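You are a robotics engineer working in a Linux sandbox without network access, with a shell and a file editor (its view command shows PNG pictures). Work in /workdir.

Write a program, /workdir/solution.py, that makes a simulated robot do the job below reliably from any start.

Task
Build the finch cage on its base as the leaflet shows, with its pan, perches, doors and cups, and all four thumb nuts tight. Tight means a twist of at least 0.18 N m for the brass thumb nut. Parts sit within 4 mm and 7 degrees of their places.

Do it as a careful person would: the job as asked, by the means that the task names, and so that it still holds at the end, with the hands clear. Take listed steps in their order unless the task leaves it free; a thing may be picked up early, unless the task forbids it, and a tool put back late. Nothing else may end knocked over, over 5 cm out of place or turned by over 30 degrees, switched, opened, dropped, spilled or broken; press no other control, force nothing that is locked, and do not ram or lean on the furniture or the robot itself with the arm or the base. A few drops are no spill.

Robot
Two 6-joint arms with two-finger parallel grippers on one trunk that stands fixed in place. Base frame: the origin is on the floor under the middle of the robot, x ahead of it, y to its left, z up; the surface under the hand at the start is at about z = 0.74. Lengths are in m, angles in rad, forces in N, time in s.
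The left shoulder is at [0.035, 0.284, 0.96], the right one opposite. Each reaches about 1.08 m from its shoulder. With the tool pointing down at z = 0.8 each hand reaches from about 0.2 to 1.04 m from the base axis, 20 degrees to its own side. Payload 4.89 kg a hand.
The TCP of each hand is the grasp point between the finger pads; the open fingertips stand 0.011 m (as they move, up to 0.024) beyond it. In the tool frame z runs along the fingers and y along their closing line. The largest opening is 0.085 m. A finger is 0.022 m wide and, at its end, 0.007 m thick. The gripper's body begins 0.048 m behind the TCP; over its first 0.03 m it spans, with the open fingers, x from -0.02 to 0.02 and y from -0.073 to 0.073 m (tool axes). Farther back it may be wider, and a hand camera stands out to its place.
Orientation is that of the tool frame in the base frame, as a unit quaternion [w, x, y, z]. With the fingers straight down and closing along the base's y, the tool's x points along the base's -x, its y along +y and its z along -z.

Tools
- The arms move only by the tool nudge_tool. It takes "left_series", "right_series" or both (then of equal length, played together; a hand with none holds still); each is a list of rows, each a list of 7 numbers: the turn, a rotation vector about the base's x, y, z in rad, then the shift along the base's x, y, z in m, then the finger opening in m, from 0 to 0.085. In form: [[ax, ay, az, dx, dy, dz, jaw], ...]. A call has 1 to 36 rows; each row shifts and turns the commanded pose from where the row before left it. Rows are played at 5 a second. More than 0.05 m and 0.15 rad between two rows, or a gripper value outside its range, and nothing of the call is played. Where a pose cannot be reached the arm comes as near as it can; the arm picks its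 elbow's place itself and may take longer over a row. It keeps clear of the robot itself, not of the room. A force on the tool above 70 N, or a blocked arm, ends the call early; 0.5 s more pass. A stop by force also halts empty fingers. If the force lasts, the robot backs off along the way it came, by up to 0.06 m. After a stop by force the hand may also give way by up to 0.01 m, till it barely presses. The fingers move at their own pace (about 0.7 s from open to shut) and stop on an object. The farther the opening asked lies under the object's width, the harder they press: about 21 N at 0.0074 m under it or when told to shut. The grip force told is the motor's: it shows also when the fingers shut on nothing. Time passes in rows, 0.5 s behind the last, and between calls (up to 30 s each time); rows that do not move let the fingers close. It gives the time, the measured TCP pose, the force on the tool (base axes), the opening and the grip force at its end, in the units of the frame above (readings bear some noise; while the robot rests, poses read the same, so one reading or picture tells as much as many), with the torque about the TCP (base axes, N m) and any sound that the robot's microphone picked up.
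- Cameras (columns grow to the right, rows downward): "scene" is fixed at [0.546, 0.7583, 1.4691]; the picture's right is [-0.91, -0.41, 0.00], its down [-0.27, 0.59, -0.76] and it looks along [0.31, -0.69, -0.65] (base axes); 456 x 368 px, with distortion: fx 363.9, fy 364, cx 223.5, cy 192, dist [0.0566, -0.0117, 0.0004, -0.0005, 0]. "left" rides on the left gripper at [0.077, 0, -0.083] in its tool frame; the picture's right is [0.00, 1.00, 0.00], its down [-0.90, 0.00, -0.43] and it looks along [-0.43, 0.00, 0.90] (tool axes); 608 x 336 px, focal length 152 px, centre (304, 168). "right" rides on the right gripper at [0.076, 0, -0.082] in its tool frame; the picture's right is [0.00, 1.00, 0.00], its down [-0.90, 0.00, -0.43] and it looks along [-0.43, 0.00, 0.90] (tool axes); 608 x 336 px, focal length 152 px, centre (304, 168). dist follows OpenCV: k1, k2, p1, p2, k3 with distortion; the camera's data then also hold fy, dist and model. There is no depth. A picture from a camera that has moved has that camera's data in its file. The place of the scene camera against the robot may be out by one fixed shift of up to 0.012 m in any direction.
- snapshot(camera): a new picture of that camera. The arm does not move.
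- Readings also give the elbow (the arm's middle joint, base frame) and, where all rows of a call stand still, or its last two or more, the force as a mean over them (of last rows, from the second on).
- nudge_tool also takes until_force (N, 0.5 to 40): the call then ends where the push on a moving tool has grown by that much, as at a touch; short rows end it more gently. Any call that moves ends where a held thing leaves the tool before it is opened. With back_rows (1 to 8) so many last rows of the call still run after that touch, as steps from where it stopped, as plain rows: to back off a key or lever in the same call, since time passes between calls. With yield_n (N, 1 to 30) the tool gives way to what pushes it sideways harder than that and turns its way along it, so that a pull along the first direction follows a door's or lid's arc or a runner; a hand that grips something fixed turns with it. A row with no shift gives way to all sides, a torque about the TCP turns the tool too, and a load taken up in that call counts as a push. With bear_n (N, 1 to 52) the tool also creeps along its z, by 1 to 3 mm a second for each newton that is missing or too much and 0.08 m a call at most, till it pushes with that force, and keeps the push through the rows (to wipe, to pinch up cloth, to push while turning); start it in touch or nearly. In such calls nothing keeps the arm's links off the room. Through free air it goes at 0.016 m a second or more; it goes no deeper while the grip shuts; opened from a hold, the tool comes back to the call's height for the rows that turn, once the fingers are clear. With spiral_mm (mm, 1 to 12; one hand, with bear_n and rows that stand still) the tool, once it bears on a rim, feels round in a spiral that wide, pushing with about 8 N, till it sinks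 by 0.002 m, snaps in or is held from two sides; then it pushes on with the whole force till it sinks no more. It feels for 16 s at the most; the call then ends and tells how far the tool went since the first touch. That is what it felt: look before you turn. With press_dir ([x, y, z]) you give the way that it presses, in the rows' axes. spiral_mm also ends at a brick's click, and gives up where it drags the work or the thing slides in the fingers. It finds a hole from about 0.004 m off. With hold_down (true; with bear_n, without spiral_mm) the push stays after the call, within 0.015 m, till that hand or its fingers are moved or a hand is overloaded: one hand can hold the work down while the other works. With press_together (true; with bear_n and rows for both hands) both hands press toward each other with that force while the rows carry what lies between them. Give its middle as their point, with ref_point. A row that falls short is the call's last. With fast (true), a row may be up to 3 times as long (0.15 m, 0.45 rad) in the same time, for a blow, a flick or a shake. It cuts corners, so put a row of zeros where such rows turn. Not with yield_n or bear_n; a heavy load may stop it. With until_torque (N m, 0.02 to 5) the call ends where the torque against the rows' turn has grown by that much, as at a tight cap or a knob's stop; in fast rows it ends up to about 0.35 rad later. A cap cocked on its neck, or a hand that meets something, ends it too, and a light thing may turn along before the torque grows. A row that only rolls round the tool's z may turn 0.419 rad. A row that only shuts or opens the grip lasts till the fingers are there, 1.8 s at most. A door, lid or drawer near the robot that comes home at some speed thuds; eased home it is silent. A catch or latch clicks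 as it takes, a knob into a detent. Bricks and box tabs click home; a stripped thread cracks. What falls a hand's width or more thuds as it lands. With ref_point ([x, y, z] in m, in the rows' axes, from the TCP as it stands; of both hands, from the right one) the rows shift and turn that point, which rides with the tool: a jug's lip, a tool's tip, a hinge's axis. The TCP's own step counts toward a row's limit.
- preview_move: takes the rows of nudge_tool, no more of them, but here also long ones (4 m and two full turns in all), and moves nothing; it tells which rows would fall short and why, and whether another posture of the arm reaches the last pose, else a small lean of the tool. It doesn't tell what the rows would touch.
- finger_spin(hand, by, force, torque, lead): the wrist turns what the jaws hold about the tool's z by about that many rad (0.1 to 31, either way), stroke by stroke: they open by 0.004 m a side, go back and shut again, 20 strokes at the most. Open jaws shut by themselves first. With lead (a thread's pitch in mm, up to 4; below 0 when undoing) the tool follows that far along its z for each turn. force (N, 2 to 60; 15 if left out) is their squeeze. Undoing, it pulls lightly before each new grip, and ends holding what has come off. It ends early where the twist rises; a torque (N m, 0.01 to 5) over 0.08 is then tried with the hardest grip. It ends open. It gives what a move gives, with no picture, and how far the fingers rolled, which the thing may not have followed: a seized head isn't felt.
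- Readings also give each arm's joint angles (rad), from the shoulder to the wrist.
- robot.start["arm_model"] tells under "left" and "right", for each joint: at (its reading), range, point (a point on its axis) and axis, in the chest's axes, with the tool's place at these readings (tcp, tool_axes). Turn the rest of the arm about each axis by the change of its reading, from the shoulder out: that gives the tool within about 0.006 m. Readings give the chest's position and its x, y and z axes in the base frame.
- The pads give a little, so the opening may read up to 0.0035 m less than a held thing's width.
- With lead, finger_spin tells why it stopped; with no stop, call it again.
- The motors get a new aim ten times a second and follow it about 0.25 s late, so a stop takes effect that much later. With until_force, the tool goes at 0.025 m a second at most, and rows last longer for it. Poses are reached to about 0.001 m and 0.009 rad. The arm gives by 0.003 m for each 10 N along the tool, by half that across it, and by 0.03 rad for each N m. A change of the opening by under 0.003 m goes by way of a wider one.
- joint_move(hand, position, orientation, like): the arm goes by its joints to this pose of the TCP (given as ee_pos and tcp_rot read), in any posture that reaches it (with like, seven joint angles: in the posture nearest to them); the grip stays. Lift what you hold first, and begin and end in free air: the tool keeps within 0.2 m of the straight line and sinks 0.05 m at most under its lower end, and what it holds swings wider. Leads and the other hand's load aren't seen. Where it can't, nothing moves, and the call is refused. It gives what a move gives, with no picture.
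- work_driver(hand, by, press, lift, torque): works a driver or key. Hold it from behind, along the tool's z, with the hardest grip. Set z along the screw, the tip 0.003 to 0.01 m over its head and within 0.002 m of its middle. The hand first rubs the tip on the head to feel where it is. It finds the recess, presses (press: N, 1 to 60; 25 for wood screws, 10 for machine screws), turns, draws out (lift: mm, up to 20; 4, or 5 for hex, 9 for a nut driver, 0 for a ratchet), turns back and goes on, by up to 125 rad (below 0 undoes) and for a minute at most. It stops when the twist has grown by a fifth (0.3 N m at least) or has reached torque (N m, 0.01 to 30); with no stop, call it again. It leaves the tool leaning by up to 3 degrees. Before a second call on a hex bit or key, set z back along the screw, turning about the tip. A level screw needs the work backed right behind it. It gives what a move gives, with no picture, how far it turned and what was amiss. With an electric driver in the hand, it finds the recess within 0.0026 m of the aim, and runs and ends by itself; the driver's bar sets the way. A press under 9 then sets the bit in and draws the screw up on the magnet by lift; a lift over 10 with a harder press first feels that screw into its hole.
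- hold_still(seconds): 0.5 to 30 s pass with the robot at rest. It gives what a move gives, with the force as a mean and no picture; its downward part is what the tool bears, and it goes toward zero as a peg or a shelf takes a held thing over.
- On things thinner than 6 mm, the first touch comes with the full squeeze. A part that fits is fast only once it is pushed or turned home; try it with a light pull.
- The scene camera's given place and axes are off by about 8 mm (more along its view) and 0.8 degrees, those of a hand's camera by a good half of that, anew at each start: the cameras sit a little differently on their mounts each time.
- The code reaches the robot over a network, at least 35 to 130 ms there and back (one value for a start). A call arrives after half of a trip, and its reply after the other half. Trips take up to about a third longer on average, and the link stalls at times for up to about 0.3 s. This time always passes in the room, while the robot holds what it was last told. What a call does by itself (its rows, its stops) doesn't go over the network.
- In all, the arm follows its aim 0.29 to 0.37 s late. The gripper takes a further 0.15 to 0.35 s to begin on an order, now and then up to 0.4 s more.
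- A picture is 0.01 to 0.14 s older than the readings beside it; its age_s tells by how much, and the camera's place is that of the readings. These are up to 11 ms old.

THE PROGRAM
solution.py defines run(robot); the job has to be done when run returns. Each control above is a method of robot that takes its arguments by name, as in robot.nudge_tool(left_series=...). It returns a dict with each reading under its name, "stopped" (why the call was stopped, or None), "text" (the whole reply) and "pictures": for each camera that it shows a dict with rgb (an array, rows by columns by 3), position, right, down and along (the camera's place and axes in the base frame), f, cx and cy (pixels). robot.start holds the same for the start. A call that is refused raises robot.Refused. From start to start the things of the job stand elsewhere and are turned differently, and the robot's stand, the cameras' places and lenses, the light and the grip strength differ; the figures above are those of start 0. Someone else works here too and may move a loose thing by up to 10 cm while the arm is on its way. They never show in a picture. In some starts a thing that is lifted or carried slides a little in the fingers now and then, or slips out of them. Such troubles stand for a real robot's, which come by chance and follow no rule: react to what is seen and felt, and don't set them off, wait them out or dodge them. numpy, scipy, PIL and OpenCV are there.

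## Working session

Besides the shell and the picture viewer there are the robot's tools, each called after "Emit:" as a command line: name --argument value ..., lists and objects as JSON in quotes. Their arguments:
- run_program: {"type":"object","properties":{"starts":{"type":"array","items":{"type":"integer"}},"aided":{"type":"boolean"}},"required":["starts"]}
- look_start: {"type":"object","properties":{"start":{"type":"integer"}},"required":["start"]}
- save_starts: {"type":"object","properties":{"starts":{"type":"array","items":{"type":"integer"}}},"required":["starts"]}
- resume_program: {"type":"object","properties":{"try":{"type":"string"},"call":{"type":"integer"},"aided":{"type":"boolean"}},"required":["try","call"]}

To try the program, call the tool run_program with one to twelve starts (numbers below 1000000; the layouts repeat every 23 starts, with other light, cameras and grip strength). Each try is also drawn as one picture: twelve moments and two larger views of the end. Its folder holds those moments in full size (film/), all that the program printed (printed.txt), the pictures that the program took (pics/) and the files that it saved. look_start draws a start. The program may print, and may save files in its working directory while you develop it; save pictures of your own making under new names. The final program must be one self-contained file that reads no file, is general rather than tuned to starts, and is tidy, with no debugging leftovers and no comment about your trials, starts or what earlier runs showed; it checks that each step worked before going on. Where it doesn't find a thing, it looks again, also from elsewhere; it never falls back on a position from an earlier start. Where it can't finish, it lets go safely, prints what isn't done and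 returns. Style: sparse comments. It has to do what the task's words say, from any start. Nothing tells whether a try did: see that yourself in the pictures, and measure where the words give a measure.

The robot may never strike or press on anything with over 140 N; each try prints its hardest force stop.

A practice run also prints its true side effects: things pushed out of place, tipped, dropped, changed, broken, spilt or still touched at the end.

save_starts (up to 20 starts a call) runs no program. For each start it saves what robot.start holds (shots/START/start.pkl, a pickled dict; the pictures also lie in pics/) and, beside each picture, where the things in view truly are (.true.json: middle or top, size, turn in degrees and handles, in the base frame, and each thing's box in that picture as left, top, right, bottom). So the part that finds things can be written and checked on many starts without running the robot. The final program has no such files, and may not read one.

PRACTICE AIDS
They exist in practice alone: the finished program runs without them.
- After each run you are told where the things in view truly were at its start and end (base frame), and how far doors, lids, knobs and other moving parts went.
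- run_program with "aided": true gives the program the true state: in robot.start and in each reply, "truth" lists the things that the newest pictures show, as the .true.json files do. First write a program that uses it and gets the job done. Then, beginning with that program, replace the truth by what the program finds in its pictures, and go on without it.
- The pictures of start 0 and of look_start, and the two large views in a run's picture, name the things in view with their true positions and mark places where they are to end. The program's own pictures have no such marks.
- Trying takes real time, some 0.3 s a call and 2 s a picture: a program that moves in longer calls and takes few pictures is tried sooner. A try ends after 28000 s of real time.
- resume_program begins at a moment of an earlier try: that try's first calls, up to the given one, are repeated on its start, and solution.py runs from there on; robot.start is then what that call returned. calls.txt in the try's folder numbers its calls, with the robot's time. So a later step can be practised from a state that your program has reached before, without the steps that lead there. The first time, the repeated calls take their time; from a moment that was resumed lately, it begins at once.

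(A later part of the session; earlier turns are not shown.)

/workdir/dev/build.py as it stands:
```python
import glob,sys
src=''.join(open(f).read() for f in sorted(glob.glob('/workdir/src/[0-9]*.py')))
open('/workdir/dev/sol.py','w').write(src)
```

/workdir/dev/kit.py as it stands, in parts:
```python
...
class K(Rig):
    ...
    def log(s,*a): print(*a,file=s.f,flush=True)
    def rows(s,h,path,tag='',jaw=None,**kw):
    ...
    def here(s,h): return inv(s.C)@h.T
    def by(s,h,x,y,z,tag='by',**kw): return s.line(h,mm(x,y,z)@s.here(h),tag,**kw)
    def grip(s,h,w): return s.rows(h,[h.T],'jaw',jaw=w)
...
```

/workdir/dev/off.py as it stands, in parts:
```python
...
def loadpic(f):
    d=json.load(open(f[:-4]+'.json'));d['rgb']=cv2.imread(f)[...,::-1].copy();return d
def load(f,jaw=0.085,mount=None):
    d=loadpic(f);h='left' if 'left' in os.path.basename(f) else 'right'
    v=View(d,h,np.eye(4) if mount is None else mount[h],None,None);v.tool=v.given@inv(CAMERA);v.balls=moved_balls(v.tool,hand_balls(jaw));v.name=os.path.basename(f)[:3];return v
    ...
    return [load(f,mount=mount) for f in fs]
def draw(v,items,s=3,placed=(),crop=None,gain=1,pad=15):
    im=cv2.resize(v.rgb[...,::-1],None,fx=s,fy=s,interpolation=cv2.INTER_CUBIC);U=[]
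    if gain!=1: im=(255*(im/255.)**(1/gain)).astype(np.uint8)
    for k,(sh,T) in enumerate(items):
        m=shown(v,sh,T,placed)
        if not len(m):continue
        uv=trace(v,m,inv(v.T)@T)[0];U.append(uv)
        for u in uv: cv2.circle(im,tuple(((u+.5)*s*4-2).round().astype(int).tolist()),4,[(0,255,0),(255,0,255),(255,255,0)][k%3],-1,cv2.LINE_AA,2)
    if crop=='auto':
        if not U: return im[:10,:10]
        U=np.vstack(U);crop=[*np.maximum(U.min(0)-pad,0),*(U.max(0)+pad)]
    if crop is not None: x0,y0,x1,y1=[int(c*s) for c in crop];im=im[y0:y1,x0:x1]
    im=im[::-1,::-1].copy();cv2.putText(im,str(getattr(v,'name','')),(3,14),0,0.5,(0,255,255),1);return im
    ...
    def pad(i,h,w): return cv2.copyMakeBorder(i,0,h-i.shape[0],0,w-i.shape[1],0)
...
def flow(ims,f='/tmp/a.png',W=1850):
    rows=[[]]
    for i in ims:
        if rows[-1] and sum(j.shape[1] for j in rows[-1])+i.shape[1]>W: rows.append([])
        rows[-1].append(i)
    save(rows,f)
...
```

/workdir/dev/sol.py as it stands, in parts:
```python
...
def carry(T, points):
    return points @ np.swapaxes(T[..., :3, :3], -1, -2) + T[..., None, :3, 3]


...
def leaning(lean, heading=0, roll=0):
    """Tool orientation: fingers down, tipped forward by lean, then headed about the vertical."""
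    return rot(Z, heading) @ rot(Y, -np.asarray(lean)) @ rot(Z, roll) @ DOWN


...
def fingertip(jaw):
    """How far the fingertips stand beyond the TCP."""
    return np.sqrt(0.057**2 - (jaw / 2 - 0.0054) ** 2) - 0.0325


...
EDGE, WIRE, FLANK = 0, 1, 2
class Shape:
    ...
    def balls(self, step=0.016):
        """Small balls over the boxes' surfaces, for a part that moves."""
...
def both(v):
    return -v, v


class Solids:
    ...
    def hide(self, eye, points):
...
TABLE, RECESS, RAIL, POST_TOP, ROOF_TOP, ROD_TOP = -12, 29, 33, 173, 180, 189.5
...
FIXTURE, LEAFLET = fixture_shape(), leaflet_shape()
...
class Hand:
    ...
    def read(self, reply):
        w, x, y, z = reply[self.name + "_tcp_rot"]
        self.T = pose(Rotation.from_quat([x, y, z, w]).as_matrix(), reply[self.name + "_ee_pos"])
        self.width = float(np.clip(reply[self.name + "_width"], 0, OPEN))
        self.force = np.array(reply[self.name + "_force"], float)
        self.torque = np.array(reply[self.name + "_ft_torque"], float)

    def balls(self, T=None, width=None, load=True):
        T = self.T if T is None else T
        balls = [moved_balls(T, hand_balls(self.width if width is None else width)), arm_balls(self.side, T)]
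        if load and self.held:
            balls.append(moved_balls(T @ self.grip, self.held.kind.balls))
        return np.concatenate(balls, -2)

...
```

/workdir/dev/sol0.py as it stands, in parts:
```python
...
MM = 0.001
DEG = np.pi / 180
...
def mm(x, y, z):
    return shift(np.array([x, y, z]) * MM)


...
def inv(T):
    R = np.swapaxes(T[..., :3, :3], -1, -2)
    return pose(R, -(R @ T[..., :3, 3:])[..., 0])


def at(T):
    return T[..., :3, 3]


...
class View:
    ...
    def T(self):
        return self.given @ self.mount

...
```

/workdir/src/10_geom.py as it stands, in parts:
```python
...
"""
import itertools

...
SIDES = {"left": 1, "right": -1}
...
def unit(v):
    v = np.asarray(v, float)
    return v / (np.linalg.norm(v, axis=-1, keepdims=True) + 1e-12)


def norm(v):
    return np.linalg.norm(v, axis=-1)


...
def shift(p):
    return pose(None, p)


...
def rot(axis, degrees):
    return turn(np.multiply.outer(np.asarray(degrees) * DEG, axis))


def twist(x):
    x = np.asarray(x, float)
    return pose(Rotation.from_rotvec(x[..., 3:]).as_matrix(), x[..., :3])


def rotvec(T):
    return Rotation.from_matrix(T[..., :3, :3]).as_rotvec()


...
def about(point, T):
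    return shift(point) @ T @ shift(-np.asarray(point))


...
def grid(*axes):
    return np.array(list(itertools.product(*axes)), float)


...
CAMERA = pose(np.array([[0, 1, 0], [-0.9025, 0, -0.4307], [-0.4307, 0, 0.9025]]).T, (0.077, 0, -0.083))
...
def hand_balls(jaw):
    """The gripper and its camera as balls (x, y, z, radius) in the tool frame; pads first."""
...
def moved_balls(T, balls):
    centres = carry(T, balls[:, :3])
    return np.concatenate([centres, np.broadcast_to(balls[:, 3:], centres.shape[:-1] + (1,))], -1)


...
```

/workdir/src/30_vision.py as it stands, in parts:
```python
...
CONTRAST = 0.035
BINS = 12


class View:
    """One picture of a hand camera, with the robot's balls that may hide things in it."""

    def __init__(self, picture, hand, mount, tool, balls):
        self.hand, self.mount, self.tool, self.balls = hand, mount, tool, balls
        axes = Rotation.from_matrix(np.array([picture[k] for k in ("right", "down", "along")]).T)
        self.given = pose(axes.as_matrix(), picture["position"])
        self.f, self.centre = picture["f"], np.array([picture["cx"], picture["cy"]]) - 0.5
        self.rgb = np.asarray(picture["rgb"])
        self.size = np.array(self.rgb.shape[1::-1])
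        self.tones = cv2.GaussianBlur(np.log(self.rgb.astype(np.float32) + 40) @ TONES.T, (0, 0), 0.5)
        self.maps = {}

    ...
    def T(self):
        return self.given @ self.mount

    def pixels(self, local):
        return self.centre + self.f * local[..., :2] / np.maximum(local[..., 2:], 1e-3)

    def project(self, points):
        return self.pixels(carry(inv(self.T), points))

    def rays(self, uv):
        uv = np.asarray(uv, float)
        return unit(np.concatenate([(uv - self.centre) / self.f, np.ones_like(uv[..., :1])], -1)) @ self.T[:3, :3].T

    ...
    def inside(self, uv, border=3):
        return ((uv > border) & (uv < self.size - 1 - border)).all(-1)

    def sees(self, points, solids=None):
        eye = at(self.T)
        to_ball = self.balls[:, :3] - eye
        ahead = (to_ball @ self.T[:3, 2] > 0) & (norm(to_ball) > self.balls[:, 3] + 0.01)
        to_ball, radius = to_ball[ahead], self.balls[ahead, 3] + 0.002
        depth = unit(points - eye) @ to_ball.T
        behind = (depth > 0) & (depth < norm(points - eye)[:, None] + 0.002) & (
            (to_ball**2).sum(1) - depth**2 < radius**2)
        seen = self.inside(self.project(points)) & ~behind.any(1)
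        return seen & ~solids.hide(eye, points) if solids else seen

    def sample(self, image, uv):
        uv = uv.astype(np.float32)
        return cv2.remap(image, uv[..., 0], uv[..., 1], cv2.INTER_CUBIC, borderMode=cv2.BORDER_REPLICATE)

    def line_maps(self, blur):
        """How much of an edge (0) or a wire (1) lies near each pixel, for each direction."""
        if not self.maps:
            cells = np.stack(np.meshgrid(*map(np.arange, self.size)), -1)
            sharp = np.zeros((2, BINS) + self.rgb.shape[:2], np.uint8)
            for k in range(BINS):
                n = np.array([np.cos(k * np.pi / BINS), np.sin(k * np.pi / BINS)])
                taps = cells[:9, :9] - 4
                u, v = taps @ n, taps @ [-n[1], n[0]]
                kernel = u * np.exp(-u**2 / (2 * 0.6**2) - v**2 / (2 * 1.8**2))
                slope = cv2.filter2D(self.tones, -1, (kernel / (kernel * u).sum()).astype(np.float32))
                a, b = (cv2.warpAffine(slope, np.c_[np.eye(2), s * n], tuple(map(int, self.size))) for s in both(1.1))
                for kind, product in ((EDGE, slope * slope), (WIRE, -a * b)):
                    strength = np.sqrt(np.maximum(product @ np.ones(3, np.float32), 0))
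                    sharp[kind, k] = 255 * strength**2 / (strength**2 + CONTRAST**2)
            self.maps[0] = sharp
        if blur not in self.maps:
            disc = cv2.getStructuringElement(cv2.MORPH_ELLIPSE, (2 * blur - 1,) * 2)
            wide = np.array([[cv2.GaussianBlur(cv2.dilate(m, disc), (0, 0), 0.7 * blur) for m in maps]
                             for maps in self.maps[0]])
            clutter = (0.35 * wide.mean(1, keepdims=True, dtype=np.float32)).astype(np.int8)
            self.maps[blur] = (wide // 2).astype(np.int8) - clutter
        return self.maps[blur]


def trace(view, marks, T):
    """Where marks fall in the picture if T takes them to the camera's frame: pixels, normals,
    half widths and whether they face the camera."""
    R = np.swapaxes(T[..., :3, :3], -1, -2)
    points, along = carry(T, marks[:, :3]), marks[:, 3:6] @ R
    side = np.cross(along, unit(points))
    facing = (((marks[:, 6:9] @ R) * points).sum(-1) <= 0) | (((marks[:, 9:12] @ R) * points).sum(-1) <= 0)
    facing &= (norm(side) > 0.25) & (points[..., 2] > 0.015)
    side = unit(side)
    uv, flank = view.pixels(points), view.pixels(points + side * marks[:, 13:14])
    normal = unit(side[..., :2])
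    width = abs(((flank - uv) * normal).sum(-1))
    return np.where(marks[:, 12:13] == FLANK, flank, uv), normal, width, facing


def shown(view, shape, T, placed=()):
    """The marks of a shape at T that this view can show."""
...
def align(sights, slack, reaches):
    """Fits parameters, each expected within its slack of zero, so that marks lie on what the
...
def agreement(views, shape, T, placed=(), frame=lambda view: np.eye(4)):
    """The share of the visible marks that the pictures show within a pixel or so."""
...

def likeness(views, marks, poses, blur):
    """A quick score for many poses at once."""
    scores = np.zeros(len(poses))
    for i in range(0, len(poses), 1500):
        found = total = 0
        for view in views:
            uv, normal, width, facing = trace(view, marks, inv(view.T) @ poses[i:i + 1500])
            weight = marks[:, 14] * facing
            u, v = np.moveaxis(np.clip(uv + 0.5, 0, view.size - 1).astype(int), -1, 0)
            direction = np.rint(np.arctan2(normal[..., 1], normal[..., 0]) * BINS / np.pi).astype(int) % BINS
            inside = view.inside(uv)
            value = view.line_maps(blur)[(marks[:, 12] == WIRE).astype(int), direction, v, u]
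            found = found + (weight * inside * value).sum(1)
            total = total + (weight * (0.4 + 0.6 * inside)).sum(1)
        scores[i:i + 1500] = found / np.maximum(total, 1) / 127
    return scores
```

```bash
cd /workdir
cat > solution.py <<'E'
import sys; sys.path.insert(0,'/workdir/dev')
from kit import *
def run(robot):
    k=K(robot,mm(860,-50,752)); L,R=k.hands
    def truth(h):
        k.n+=1; rep=robot.snapshot(camera=h.name); rep=rep if 'truth' in rep else k.grip(h,h.jaw/MM); k.log([t for t in rep.get('truth',[]) if 'nut' in t['name']])
    def g(hd,lean=40): return mm(0,0,1.2)@leaning(lean,hd)@mm(-11,0,-fingertip(.026)/MM)
    z=at(k.here(L)@inv(g(20)))[2]/MM
    def arc(a,b,z0,z1,d): 
        n=int(np.ceil(abs(a-b)/d)); return [k.C@mm(65,100,z0+(z1-z0)*t)@g(a+(b-a)*t) for t in np.arange(1,n+1)/n]
    for i in range(28):
        d,opt=[(8,{}),(14,dict(fast=True)),(22,dict(fast=True))][0 if i<2 or i>16 else i%3]
        rep=k.rows(L,arc(20,-80,z,z-.28,d),f'turn{d}',until_torque=.2,**opt); z-=.28
        hd=np.arctan2(L.T[1,2],L.T[0,2])/DEG
        k.grip(L,36); k.rows(L,arc(min(hd,19),20,z,z,22),'go',fast=True); k.grip(L,0); z=max(z,182)
    k.grip(L,36); k.by(L,0,0,20); truth(L)
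E
```

```text
(no output)
```

Emit:
resume_program --try "013_start2" --call 168 --aided true

```text
start 2: the program ran to its end; ended at 676 s after 115 calls; force stops 0; side effects: none; picture: runs/014_start2/film.png
truly, at the start (base frame, m): zinc sand pan middle [0.695, -0.05, 0.763], turned -90.0 degrees; grooved post middle [0.865, 0.175, 0.824], turned -90.0 degrees; grooved post middle [0.865, -0.275, 0.824], turned -90.0 degrees; grooved post middle [0.865, 0.237, 0.824], turned -90.0 degrees; grooved post middle [0.865, -0.337, 0.824], turned -90.0 degrees; cage front middle [0.953, 0.283, 0.821], turned -90.0 degrees; cage back middle [1.021, 0.283, 0.821], turned 90.0 degrees; ringed cage end middle [0.73, 0.342, 0.82], turned -180.0 degrees; yellow seed cup middle [1.071, 0.281, 0.771], turned 76.0 degrees; sliding mesh door middle [0.733, 0.204, 0.763], turned -132.0 degrees; wooden perch middle [0.704, -0.315, 0.769], turned 0.0 degrees; ringed cage end middle [0.778, -0.568, 0.758], turned -4.0 degrees; blue water cup middle [0.875, -0.215, 0.771], turned -131.0 degrees; sliding mesh door middle [0.779, 0.389, 0.757], turned 10.0 degrees; wooden perch middle [0.769, -0.315, 0.769], turned 0.0 degrees; cage roof middle [1.062, -0.44, 0.776], turned -141.0 degrees
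truly, at the end (base frame, m): zinc sand pan middle [0.829, -0.05, 0.769], turned -90.0 degrees; grooved post middle [0.925, 0.051, 0.854], turned -93.0 degrees; grooved post middle [0.926, -0.149, 0.854], turned -90.0 degrees; grooved post middle [0.795, 0.05, 0.854], turned -90.0 degrees; grooved post middle [0.796, -0.149, 0.854], turned -90.0 degrees; cage front middle [0.952, 0.283, 0.821], turned -90.0 degrees; cage back middle [1.019, 0.283, 0.82], turned 90.0 degrees; ringed cage end middle [0.73, 0.343, 0.819], turned 180.0 degrees; yellow seed cup middle [1.071, 0.281, 0.771], turned 76.0 degrees; sliding mesh door middle [0.733, 0.204, 0.763], turned -132.0 degrees; wooden perch middle [0.704, -0.315, 0.769], turned 0.0 degrees; ringed cage end middle [0.778, -0.568, 0.758], turned -4.0 degrees; blue water cup middle [0.875, -0.215, 0.771], turned -131.0 degrees; sliding mesh door middle [0.779, 0.389, 0.757], turned 10.0 degrees; wooden perch middle [0.769, -0.315, 0.769], turned 0.0 degrees; cage roof middle [0.861, -0.05, 0.95], turned -90.0 degrees
```

```bash
cd /workdir; sed 's/  */ /g; s/\[ /[/g; s/ \]/]/g' runs/014_start2/log.txt | head -8 | cut -c1-150; dev/lg | grep -v " jaw " | sed "s/stopped in //; s/(left hand)//; s/the torque grew.*/T/" | tail -n +3 | cut -c1-400
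```

```text
1 467.5s l turn8 [64.1 106.1 214.7] e [0.3 -0.8 0.1] [1.8 -1.4 -0.8] F [0.4 0.3 -0.2] M [3. -2. 6.] w=25.0/24.0
2 468.8s l jaw [64.1 106.1 214.7] e [0. 0. 0.] [0. 0. 0.] F [0.8 -0.4 -0.4] M [0. 2. 1.] w=36.6/0.0
3 470.7s l go [58.2 97.5 215.3] e [-0.2 -0.1 0.7] [-2.2 -2.9 5.] F [0.7 0. 1.2] M [-1. 2. 2.] w=36.6/0.0
4 472.2s l jaw [58.1 97.2 215.4] e [-0.1 -0.3 0.1] [0.4 -2.5 0.2] F [0.5 -1.2 -0.2] M [-3. 2. -2.] w=26.0/24.3
5 475.5s l turn8 [64.1 107.7 215.1] e [0.3 0.8 0.7] [-1.7 -2.6 -3.3] F [1.5 0.6 3.8] M [2. -2. 3.] w=26.0/24.0
6 476.9s l jaw [64.1 107.7 214.2] e [0. 0. -0.9] [9.4 0.3 -1.4] F [0.6 -0.7 0.8] M [2. -2. -1.] w=36.3/0.0
7 478.6s l go [58.1 97.1 214.3] e [-0.3 -0.5 -0.1] [-2. -2.9 -1.3] F [0. 0.4 0.4] M [3. 0. -1.] w=36.3/0.1
8 480.1s l jaw [57.8 97.5 215.4] e [-0.3 0.4 1.1] [1.1 -0.5 9.1] F [0.1 -0.8 0.8] M [-1. 2. 2.] w=25.7/23.8
9 481.9s l turn22 [64.5 106.7 214.6] e [0.7 -0.2 0.5] [-0.2 1. -6.1] F [-1.5 -1.4 3.9] M [-4. 15. 2.] w=25.5/23.4
13 491.3s l turn8 [64.4 107.3 212.5] e [0.6 0.4 -1.3] [5.5 7.1 0.8] F [-0.4 0.5 -1.9] M [1. 0. 1.] w=25.4/23.6
17 499.9s l turn14 [63.6 106.9 212.9] e [-0.2 0. -0.6] [2.2 3.4 8.2] F [2.7 -2.4 -2.2] M [0. -6. 4.] w=26.1/24.1
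21 507.6s l turn22 [63.7 106.3 214.8] e [-0.1 -0.6 1.6] [-3.5 2.2 -2.1] F [2.4 -3.1 4.8] M [-8. 6. 7.] w=25.6/23.9
25 515.8s l turn8 [64.1 106.7 211.2] e [0.3 -0.2 -1.8] [5.4 3.2 6.8] F [-0.7 -0.7 -6.4] M [-2. 7. 1.] w=25.4/23.5
29 523.1s l turn14 [64.1 107.3 214.9] e [0.3 0.4 2.2] [-0.9 3.4 0.6] F [-0.6 -0.8 5.9] M [-5. 4. 2.] w=26.0/23.9
33 529.7s l turn22 [64.2 106.8 211.] e [0.4 -0.1 -1.4] [0.1 -3.1 7.4] F [-1.6 0.6 -0.4] M [3. 8. -2.] w=25.8/24.5
37 537.4s l turn8 [64.2 107.2 213.2] e [0.4 0.3 1.1] [-2.1 2.2 10.] F [-0.6 -2. 4.1] M [-6. 5. 2.] w=25.1/24.0
41 546.4s l turn14 [63.3 106.4 211.] e [-0.5 -0.5 -0.8] [2.7 3.7 0.5] F [1.1 -0.4 -6.3] M [9. -5. 2.] w=25.9/24.1
45 555.5s l turn22 [63.9 107. 213.3] e [0.1 0.1 1.7] [-1.5 0.5 -3.] F [-1.3 -3.1 0.1] M [-5. 6. 3.] w=25.6/24.1
49 564.2s l turn8 [63.7 107.5 212.1] e [-0.1 0.6 0.8] [-3.1 -2.2 2.5] F [1.4 -0.6 3.2] M [3. -1. 0.] w=25.4/23.7
53 572.7s l turn14 [63.5 106.4 211.8] e [-0.3 -0.5 0.8] [-7.8 -5.6 6.7] F [2. -0.6 2.4] M [3. -2. 5.] w=25.9/23.5
57 581.3s l turn22 [63.6 106.2 210.5] e [-0.2 -0.7 -0.2] [3.8 1.2 6.] F [0.9 -3. 1.8] M [-2. 1. 3.] w=25.5/23.6
61 589.0s l turn8 [64.2 106.8 211.7] e [0.4 -0.1 1.3] [-1.1 -3.8 1.5] F [1.2 -0.5 3.6] M [2. 2. 2.] w=25.4/24.2
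65 595.8s l turn14 [63.8 107. 210.9] e [0. 0.1 0.7] [-1.2 -8.7 4.9] F [1.3 -1. 2.1] M [-2. 3. 2.] w=26.1/23.9
69 603.5s l turn8 [64.2 108. 210.5] e [0.4 1.1 0.6] [1.9 7.7 3.6] F [-4.2 0.3 2.3] M [1. 22. -2.] w=25.6/23.9
73 612.8s l turn8 [64.7 106.7 208.8] e [0.9 -0.2 -0.8] [4. 4.2 -2.6] F [-4.8 4. -2.] M [17. -4. 5.] w=25.1/23.7
77 620.9s l turn8 [64.1 106.7 210.4] e [0.3 -0.2 1.1] [-6.3 -2. 3.8] F [0.7 0.6 2.5] M [-4. -1. 4.] w=25.5/23.5
81 629.5s l turn8 [63.8 107.4 209.4] e [0. 0.5 0.4] [-2.5 -3.6 -1.6] F [0. -0.2 2.4] M [-3. 4. 4.] w=26.1/24.4
85 639.0s l turn8 [64.3 106. 208.7] e [0.5 -0.9 -0.1] [-0.5 -1. 5.2] F [-0.5 0.4 0.] M [-1. -5. 0.] w=26.0/23.8 row 13 : T
89 645.3s l turn8 [59.7 98.8 208.4] e [-4.1 -8.1 -0.1] [-1.3 -4.4 1732.5] F [2.1 -1.3 -0.8] M [8. 8. -13.] w=25.3/24.4 row 2 : T
93 651.4s l turn8 [58.5 97.6 208.3] e [-5.3 -9.3 -0.1] [1.5 -1.9 1713.3] F [1.4 -1.1 -0.4] M [6. 5. -13.] w=25.2/23.5 row 2 : T
97 655.9s l turn8 [58.9 98. 208.2] e [-4.9 -8.9 -0.2] [-0.7 -0.1 1714.5] F [-0.8 -1.9 -0.7] M [11. 1. -11.] w=25.1/23.7 row 2 : T
101 660.5s l turn8 [58.1 97.8 209.3] e [-5.7 -9.1 0.9] [-3.3 -1.7 1722.8] F [-0.1 -0.2 1.4] M [-5. 2. -20.] w=25.4/23.1 row 2 : T
105 664.9s l turn8 [58.4 97.9 208.4] e [-5.4 -9. 0.] [2.3 0.2 1715.3] F [0.6 -2.8 0.3] M [2. 6. -14.] w=25.4/23.2 row 2 : T
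109 669.4s l turn8 [58.6 97.6 208.5] e [-5.2 -9.3 0.1] [0.9 -2.4 1719.8] F [0.8 -2. -0.5] M [11. 6. -10.] w=25.3/23.2 row 2 : T
114 675.5s l by [58.6 97.4 227.9] e [1.1 -0.1 -0.6] [-1. 1.7 2.] F [0.6 1.2 0.3] M [-1. 3. 2.] w=36.4/0.0
[]
```

```bash
cd /workdir
python3 - <<'E'
import re
s=open('/workdir/src/30_vision.py').read()
a=s.index('    def sees(self'); b=s.index('def trace(')
s=s[:a]+'''    def sees(self, points, solids=None):
        eye = at(self.T)
        to_ball = self.balls[:, :3] - eye
        ahead = (to_ball @ self.T[:3, 2] > 0) & (norm(to_ball) > self.balls[:, 3] + 0.01)
        to_ball, radius = to_ball[ahead], self.balls[ahead, 3] + 0.001
        seen = self.inside(self.project(points))
        sight = points[seen] - eye
        depth = unit(sight) @ to_ball.T
        behind = (depth > 0) & (depth < norm(sight)[:, None] + 0.002) & ((to_ball**2).sum(1) - depth**2 < radius**2)
        seen[seen] = ~behind.any(1)
        if solids and seen.any():
            seen[seen] = ~solids.hide(eye, points[seen])
        return seen

    def sample(self, image, uv):
        uv = uv.astype(np.float32)
        return cv2.remap(image, uv[..., 0], uv[..., 1], cv2.INTER_CUBIC, borderMode=cv2.BORDER_REPLICATE)

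    @functools.cached_property
    def clear(self):
        """Where the robot does not cover the picture, in cells of 4 pixels."""
        cells = np.stack(np.meshgrid(*map(np.arange, self.size // 4)), -1) * 4 + 1.5
        seen = self.sees(at(self.T) + self.rays(cells.reshape(-1, 2))).reshape(cells.shape[:2])
        return cv2.morphologyEx(seen.astype(np.uint8), cv2.MORPH_OPEN, np.ones((3, 3)))

    @functools.cached_property
    def lines(self):
        """How much of an edge (0) or a wire (1) lies in each cell of 2 pixels, for each direction."""
        maps = []
        taps = grid(range(-4, 5), range(-4, 5)).reshape(9, 9, 2)[..., ::-1]
        for angle in np.arange(BINS) * np.pi / BINS:
            n = np.array([np.cos(angle), np.sin(angle)])
            u, v = taps @ n, taps @ [-n[1], n[0]]
            kernel = u * np.exp(-u**2 / (2 * 0.6**2) - v**2 / (2 * 1.8**2))
            slope = cv2.filter2D(self.tones, -1, (kernel / (kernel * u).sum()).astype(np.float32))
            a, b = (cv2.warpAffine(slope, np.c_[np.eye(2), s * n], self.size.tolist()) for s in both(1.1))
            power = np.maximum(np.array([slope * slope, -a * b]) @ np.ones(3, np.float32), 0)
            maps.append(halved((255 * power / (power + CONTRAST**2)).astype(np.uint8)))
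        return np.stack(maps, 1)

    def evidence(self, cell):
        """Blurred lines in cells of so many pixels, less the clutter around them."""
        if cell not in self.maps:
            maps = self.lines
            while maps.shape[-1] * cell > self.size[0]:
                maps = halved(maps)
            maps = np.array([[cv2.GaussianBlur(m, (0, 0), 0.6) for m in group] for group in maps], np.float32)
            clutter = np.array([cv2.GaussianBlur(m, (0, 0), 2) for m in maps.mean(1)])
            maps = ((maps - 0.6 * clutter[:, None]) / 2.01).astype(np.int8).reshape(2 * BINS, *maps.shape[2:])
            clear = cv2.resize(self.clear, maps.shape[:0:-1], interpolation=cv2.INTER_NEAREST)
            maps[:, np.pad(clear[1:-1, 1:-1], 1) == 0] = UNSEEN
            self.maps[cell] = maps
        return self.maps[cell]

    def cue(self, name):
        """How much each pixel looks like mesh, or like a colour set against the board's own."""
        if name == "mesh":
            wires = np.array([cv2.GaussianBlur(m, (0, 0), 2.5) for m in self.lines[WIRE]])
            crossing = np.max([np.minimum(wires, np.roll(wires, k, 0)).max(0) for k in (4, 5, 6)], 0)
            return np.clip(cv2.resize(crossing, self.size.tolist()).astype(np.float32) / 70 - 0.1, 0, 1)
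        weights, threshold = COLOURS[name]
        return np.clip(((self.tones - self.lens.board) @ weights - threshold) / 0.3, 0, 1).astype(np.float32)


'''+s[b:]
s=s.replace('''    def __init__(self, picture, hand, mount, tool, balls):
        self.hand, self.mount, self.tool, self.balls = hand, mount, tool, balls''','''    def __init__(self, picture, lens, tools, balls):
        self.lens, self.tools, self.balls = lens, tools, balls''').replace("self.given @ self.mount","self.given @ self.lens.mount")
s=s.replace('''BINS = 12

''','''BINS, UNSEEN = 12, -128
COLOURS = {"red": ((0, 1, -0.4), 0.2), "yellow": ((0, -0.5, 1), 0.12), "blue": ((0, -0.5, -1), 0.7)}


class Lens:
    """What is learnt about a hand camera: how it sits on its mount and how it shows the board."""

    def __init__(self):
        self.mount, self.board = np.eye(4), np.zeros(3)


def halved(maps):
    maps = np.maximum(maps[..., :-1:2], maps[..., 1::2])
    return np.maximum(maps[..., :-1:2, :], maps[..., 1::2, :])

''')
a=s.index('def likeness(')
s=s[:a]+'''def likeness(views, marks, poses, cell):
    """A quick score for many poses at once."""
    if len(poses) > 1000:
        return np.concatenate([likeness(views, marks, poses[i:i + 1000], cell) for i in range(0, len(poses), 1000)])
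    marks = marks.astype(np.float32)
    points, along, n1, n2 = (marks[:, k:k + 3].T for k in (0, 3, 6, 9))
    layer, flank = np.int32(BINS) * (marks[:, 12] == WIRE), marks[:, 13] * (marks[:, 12] == FLANK)
    found = total = 0
    for view in views:
        maps, f, centre = view.evidence(cell), view.f / cell, ((view.centre + 0.5) / cell).tolist()
        T = inv(view.T) @ poses
        eye, T = at(inv(T)).astype(np.float32), T.astype(np.float32)
        x, y, z = (T[:, k, :3] @ points + T[:, k, 3:] for k in range(3))
        dx, dy, dz = (T[:, k, :3] @ along for k in range(3))
        nx, ny = y * dz - z * dy, z * dx - x * dz
        if flank.any():
            out = flank / (np.sqrt(nx * nx + ny * ny) + 1e-9)
            x, y = x + out * nx, y + out * ny
        scale = float(f) / np.maximum(z, 1e-3)
        u = np.clip(x * scale + centre[0], 0, maps.shape[2] - 1).astype(np.int32)
        v = np.clip(y * scale + centre[1], 0, maps.shape[1] - 1).astype(np.int32)
        direction = (np.arctan2(ny, nx) * (BINS / np.pi) + (BINS + 0.5)).astype(np.int32) % BINS
        value = maps.take(((layer + direction) * maps.shape[1] + v) * maps.shape[2] + u)
        facing = (eye @ n1 >= (points * n1).sum(0)) | (eye @ n2 >= (points * n2).sum(0))
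        seen = facing & (value != UNSEEN)
        found = found + (seen * value) @ marks[:, 14]
        total = total + 0.6 * (seen @ marks[:, 14]) + 0.4 * (facing @ marks[:, 14])
    return found / np.maximum(total, 1) / 127


def climb(views, marks, poses, jitter, random, cells=(8, 4, 4, 2, 2), keep=64):
    """Lets the most promising poses wander to where they fit better. Jitter is the first
    step in mm and degrees along the world's axes. Gives poses and scores, best first."""
    middle = marks[:, :3].mean(0)
    scores = likeness(views, marks, poses, cells[0])
    for k, cell in enumerate(cells):
        poses = poses[np.argsort(-scores)[:max(4, int(keep * 0.65**k))]]
        steps = random.normal(size=(len(poses) * 40, 6)) * jitter * np.repeat([MM, DEG], 3) * 0.68**k
        steps[::40] = 0
        poses = np.repeat(poses, 40, 0)
        poses = about(at(poses @ shift(middle)), twist(steps)) @ poses
        scores = likeness(views, marks, poses, cell)
        best = scores.reshape(-1, 40).argmax(1) + np.arange(0, len(poses), 40)
        poses, scores = poses[best], scores[best]
    order = np.argsort(-scores)
    return poses[order], scores[order]


def vote(views, cue, points):
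    """The mean of a cue over the pictures of each point, near pictures counting most."""
    found = total = 0
    for view in views:
        uv = view.project(points)
        u, v = np.clip(uv + 0.5, 0, view.size - 1).astype(int).T
        weight = view.clear[v // 4, u // 4] * view.inside(uv) * (0.3 / np.maximum(norm(points - at(view.T)), 0.2)) ** 4
        found, total = found + weight * view.cue(cue)[v, u], total + weight
    return found / (total + 0.15)
'''
open('/workdir/src/30_vision.py','w').write(s)
s=open('/workdir/src/10_geom.py').read()
s=s.replace("import itertools","import functools\nimport itertools")
open('/workdir/src/10_geom.py','w').write(s)
s=open('/workdir/dev/off.py').read()
a=s.index('def load(');b=s.index('def draw(')
s=s[:a]+'''def load(f,lens,jaw=0.085):
    d=loadpic(f);h='left' if 'left' in os.path.basename(f) else 'right'
    v=View(d,lens[h],None,None);v.hand=h;v.tool=v.given@inv(CAMERA);v.balls=moved_balls(v.tool,hand_balls(jaw));v.name=os.path.basename(f).split('_')[0];return v
def views(run,ids=None,mount=None,lens=None,jaw=0.085):
    if lens is None:
        lens={h:Lens() for h in SIDES}
        for h in SIDES:
            if mount: lens[h].mount=mount[h]
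    fs=[f for f in sorted(glob.glob(f'/workdir/runs/{run}/pics/*.png'),key=lambda f:(int(os.path.basename(f).split('_')[0]),f)) if 'scene' not in f and (ids is None or int(os.path.basename(f).split('_')[0]) in ids)]
    return [load(f,lens,jaw) for f in fs]
'''+s[b:]
open('/workdir/dev/off.py','w').write(s)
E
cat > src/45_find.py <<'E'


# ---------------------------------------------------------------- finding

BOARD_HEIGHT = 0.752


def thinned(marks, count):
    return marks[np.unique(np.linspace(0, len(marks) - 1, count).astype(int))]


def calibrate(views, cage, trust, reaches):
    """Fits the base's pose and the cameras' mounts together; trust scales how far they may move."""
    lenses = list(dict.fromkeys(view.lens for view in views))
    sights = []
    for view in views:
        marks, k = shown(view, FIXTURE, cage), 6 + 6 * lenses.index(view.lens)
        if len(marks):
            sights.append((view, lambda x, marks=marks, k=k, lead=inv(view.T) @ cage: (
                marks, inv(twist(x[k:k + 6])) @ lead @ twist(x[:6]))))
    slack = np.r_[8, 8, 4, 0.02, 0.02, 1, [4, 4, 8, 0.6, 0.6, 0.6] * len(lenses)]
    x, _ = align(sights, trust * slack * np.tile(np.repeat([MM, DEG], 3), 1 + len(lenses)), reaches)
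    for lens, change in zip(lenses, x[6:].reshape(-1, 6)):
        lens.mount = lens.mount @ twist(change)
    return cage @ twist(x[:6])


def find_base(views, random):
    """The rough pose of the cage's frame and how well the pictures bear it out."""
    x, y, yaw = grid(np.arange(0.65, 1.1, 0.01), np.arange(-0.3, 0.3, 0.01), np.arange(-24, 25, 3)).T
    poses = shift(np.c_[x, y, np.full(len(x), BOARD_HEIGHT)]) @ rot(Z, yaw)
    poses, scores = climb(views, thinned(FIXTURE.marks, 150), poses, (5, 5, 1, 0, 0, 1), random, (8, 4, 4), 30)
    return poses[0], scores[0]
E
cat > /tmp/t.py <<'E'
import sys; sys.path.insert(0,'/workdir/dev')
from off import *
def trueC(n):
    t=json.load(open(glob.glob(f'/workdir/shots/{n%23}/pics/*scene.true.json')[0])); t=t if isinstance(t,list) else t.get('things',t)
    c=[x for x in t if 'pan' in x['name']][0]; c=c.get('centre',c.get('middle')); return np.array([c[0]+.165,c[1],.752])
rng=np.random.default_rng(0)
for d in sorted(glob.glob('/workdir/runs/007*')):
    run=os.path.basename(d); n=int(run.split('start')[1]); V=views(run); t=time.time()
    C,s=find_base(V[:4],rng); o=[n,(at(C)-trueC(n))*1e3,round(s,2),round(time.time()-t,1)]
    C=calibrate(V[:4],C,1,(8,6,4,3,2)); o+=[(at(C)-trueC(n))*1e3,round(agreement(V[:4],FIXTURE,C),2)]
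    C=calibrate(V,C,.6,(5,3,2)); C=calibrate(V,C,.3,(2,1.5)); print(*o,(at(C)-trueC(n))*1e3,rotvec(C)/DEG,round(agreement(V,FIXTURE,C),2),round(time.time()-t,1))
E
python3 /tmp/t.py
```

```text
1 [-2.49  9.87 -0.46] 0.4 1.9 [-0.23  3.59 -0.57] 0.84 [ 0.7   0.26 -0.78] [ 0.01 -0.01  0.03] 0.84 2.9
13 [-1.    2.22 -2.55] 0.43 1.5 [-1.81 -0.78 -0.2 ] 0.85 [ 0.07 -0.99  0.03] [ 0.   -0.02  0.08] 0.83 2.5
14 [ 0.24 -3.69 -2.96] 0.41 1.6 [-0.94 -1.78 -1.14] 0.79 [ 0.24 -0.6  -0.48] [-0.   -0.01  0.06] 0.8 2.6
17 [-3.33  0.18  1.85] 0.42 1.4 [-1.14  0.79  0.13] 0.81 [ 0.91 -0.85 -0.12] [-0.   -0.01  0.05] 0.81 2.2
18 [ 2.66  2.01 -1.84] 0.42 1.5 [ 0.74  0.6  -0.47] 0.78 [-0.49 -0.26 -0.84] [-0.   -0.01  0.12] 0.79 2.4
21 [ 2.81 -6.21 -0.21] 0.41 1.3 [ 0.07 -3.74  0.21] 0.82 [ 0.25 -0.43 -0.29] [ 0.01 -0.01  0.02] 0.82 2.2
22 [ 0.94 -1.63 -1.61] 0.43 1.4 [-0.09 -1.19 -2.41] 0.72 [-0.18  0.44 -1.15] [ 0.01 -0.01  0.11] 0.71 2.3
3 [ 0.03 -4.6   0.25] 0.42 1.4 [-1.38 -1.23 -0.54] 0.85 [ 0.13  0.07 -0.89] [ 0.01 -0.02  0.08] 0.84 2.4
4 [-0.31  7.55 -1.32] 0.41 1.4 [ 0.37  4.72 -0.53] 0.82 [ 0.72  0.03 -0.48] [ 0.01 -0.02  0.02] 0.82 2.2
5 [-4.42  3.15  0.87] 0.42 1.3 [-2.34  1.38 -1.66] 0.81 [ 0.99 -1.05 -0.52] [ 0.   -0.02  0.02] 0.8 2.1
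7 [ 2.32  5.81 -1.35] 0.4 1.4 [-1.59  2.2  -1.57] 0.79 [ 0.39  0.23 -0.55] [ 0.02 -0.02  0.03] 0.79 2.2
9 [-4.53  1.3   2.71] 0.42 1.4 [-3.31  0.28 -1.09] 0.82 [ 0.11 -0.26 -0.  ] [ 0.01 -0.02  0.05] 0.83 2.3
```

```bash
cd /workdir; cat >> src/45_find.py <<'E'


def learn_board_colour(views, cage):
    points = carry(cage, grid(range(-230, 90, 20), range(-420, 430, 20), [0]) * MM)
    for lens in {view.lens for view in views}:
        tones = [v.sample(v.tones, v.project(points)[None])[0, v.sees(points)] for v in views if v.lens is lens]
        lens.board = np.median(np.vstack(tones), 0)


def ground(cage, xy, height):
    """The points so many mm over the board, or over the table beside it."""
    on_board = (abs(xy) < (0.245, 0.44)).all(1)
    return carry(cage, np.c_[xy, (height + np.where(on_board, 0, TABLE)) * MM])
E
cat >> dev/off.py <<'E'
def trueC(n):
    c=[x for x in truth(n) if 'pan' in x['name']][0]['centre']; return np.array([c[0]+.165,c[1],.752])
def truth(n): return pickle.load(open(f'/workdir/shots/{n%23}/start.pkl','rb'))['truth']
def prep(run,n=None):
    V=views(run)[:n]; f=f'/tmp/cal_{run}.pkl'
    if os.path.exists(f):
        C,M=pickle.load(open(f,'rb'))
        for v in V: v.lens.mount=M[v.hand]
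    else:
        C,s=find_base(V[:4],np.random.default_rng(0)); C=calibrate(V[:4],C,1,(8,6,4,3,2)); C=calibrate(V,C,.6,(5,3,2)); C=calibrate(V,C,.3,(2,1.5))
        pickle.dump((C,{v.hand:v.lens.mount for v in V}),open(f,'wb'))
    learn_board_colour(V,C); return V,C
E
cat > /tmp/t.py <<'E'
import sys; sys.path.insert(0,'/workdir/dev')
from off import *
xs,ys=np.arange(330,-300,-4),np.arange(680,-680,-4); xy=grid(xs,ys)*MM; rows=[]
for d in sorted(glob.glob('/workdir/runs/007*')):
    run=os.path.basename(d); V,C=prep(run); t=time.time()
    m=[vote(V,c,ground(C,xy,h)).reshape(len(xs),-1) for c,h in (('mesh',35),('red',15),('yellow',12),('blue',20))]
    print(run,[round(float(k.max()),2) for k in m],V[0].lens.board,round(time.time()-t,1))
    a=np.dstack([m[0]]*3)*1.5; b=np.dstack([m[3],m[2],np.maximum(m[1],m[2])])*1.3
    rows.append((np.clip(np.hstack([a,b]),0,1)*255).astype(np.uint8)[:,20:-20])
flow(rows,W=1950)
E
python3 /tmp/t.py
```

```text
007_start1 [0.98, 0.83, 0.93, 0.97] [5.2  0.16 0.41] 3.4
007_start13 [0.98, 0.84, 0.96, 0.9] [5.07 0.13 0.32] 2.9
007_start14 [0.98, 0.8, 0.94, 0.95] [5.15 0.16 0.35] 3.2
007_start17 [0.98, 0.88, 0.94, 0.8] [5.04 0.16 0.36] 3.1
007_start18 [0.99, 0.85, 0.96, 0.95] [5.25 0.11 0.3 ] 3.3
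007_start21 [0.98, 0.88, 0.98, 0.96] [5.18 0.17 0.37] 3.2
007_start22 [0.97, 0.74, 0.93, 0.94] [5.08 0.14 0.35] 3.0
007_start3 [0.98, 0.8, 0.96, 0.91] [4.99 0.15 0.3 ] 3.2
007_start4 [0.98, 0.74, 0.97, 0.95] [5.19 0.14 0.3 ] 3.1
007_start5 [0.98, 0.72, 0.97, 0.88] [5.17 0.14 0.34] 3.2
007_start7 [0.98, 0.8, 0.96, 0.9] [5.31 0.1  0.25] 3.3
007_start9 [0.98, 0.88, 0.98, 0.96] [5.12 0.18 0.36] 3.1
```

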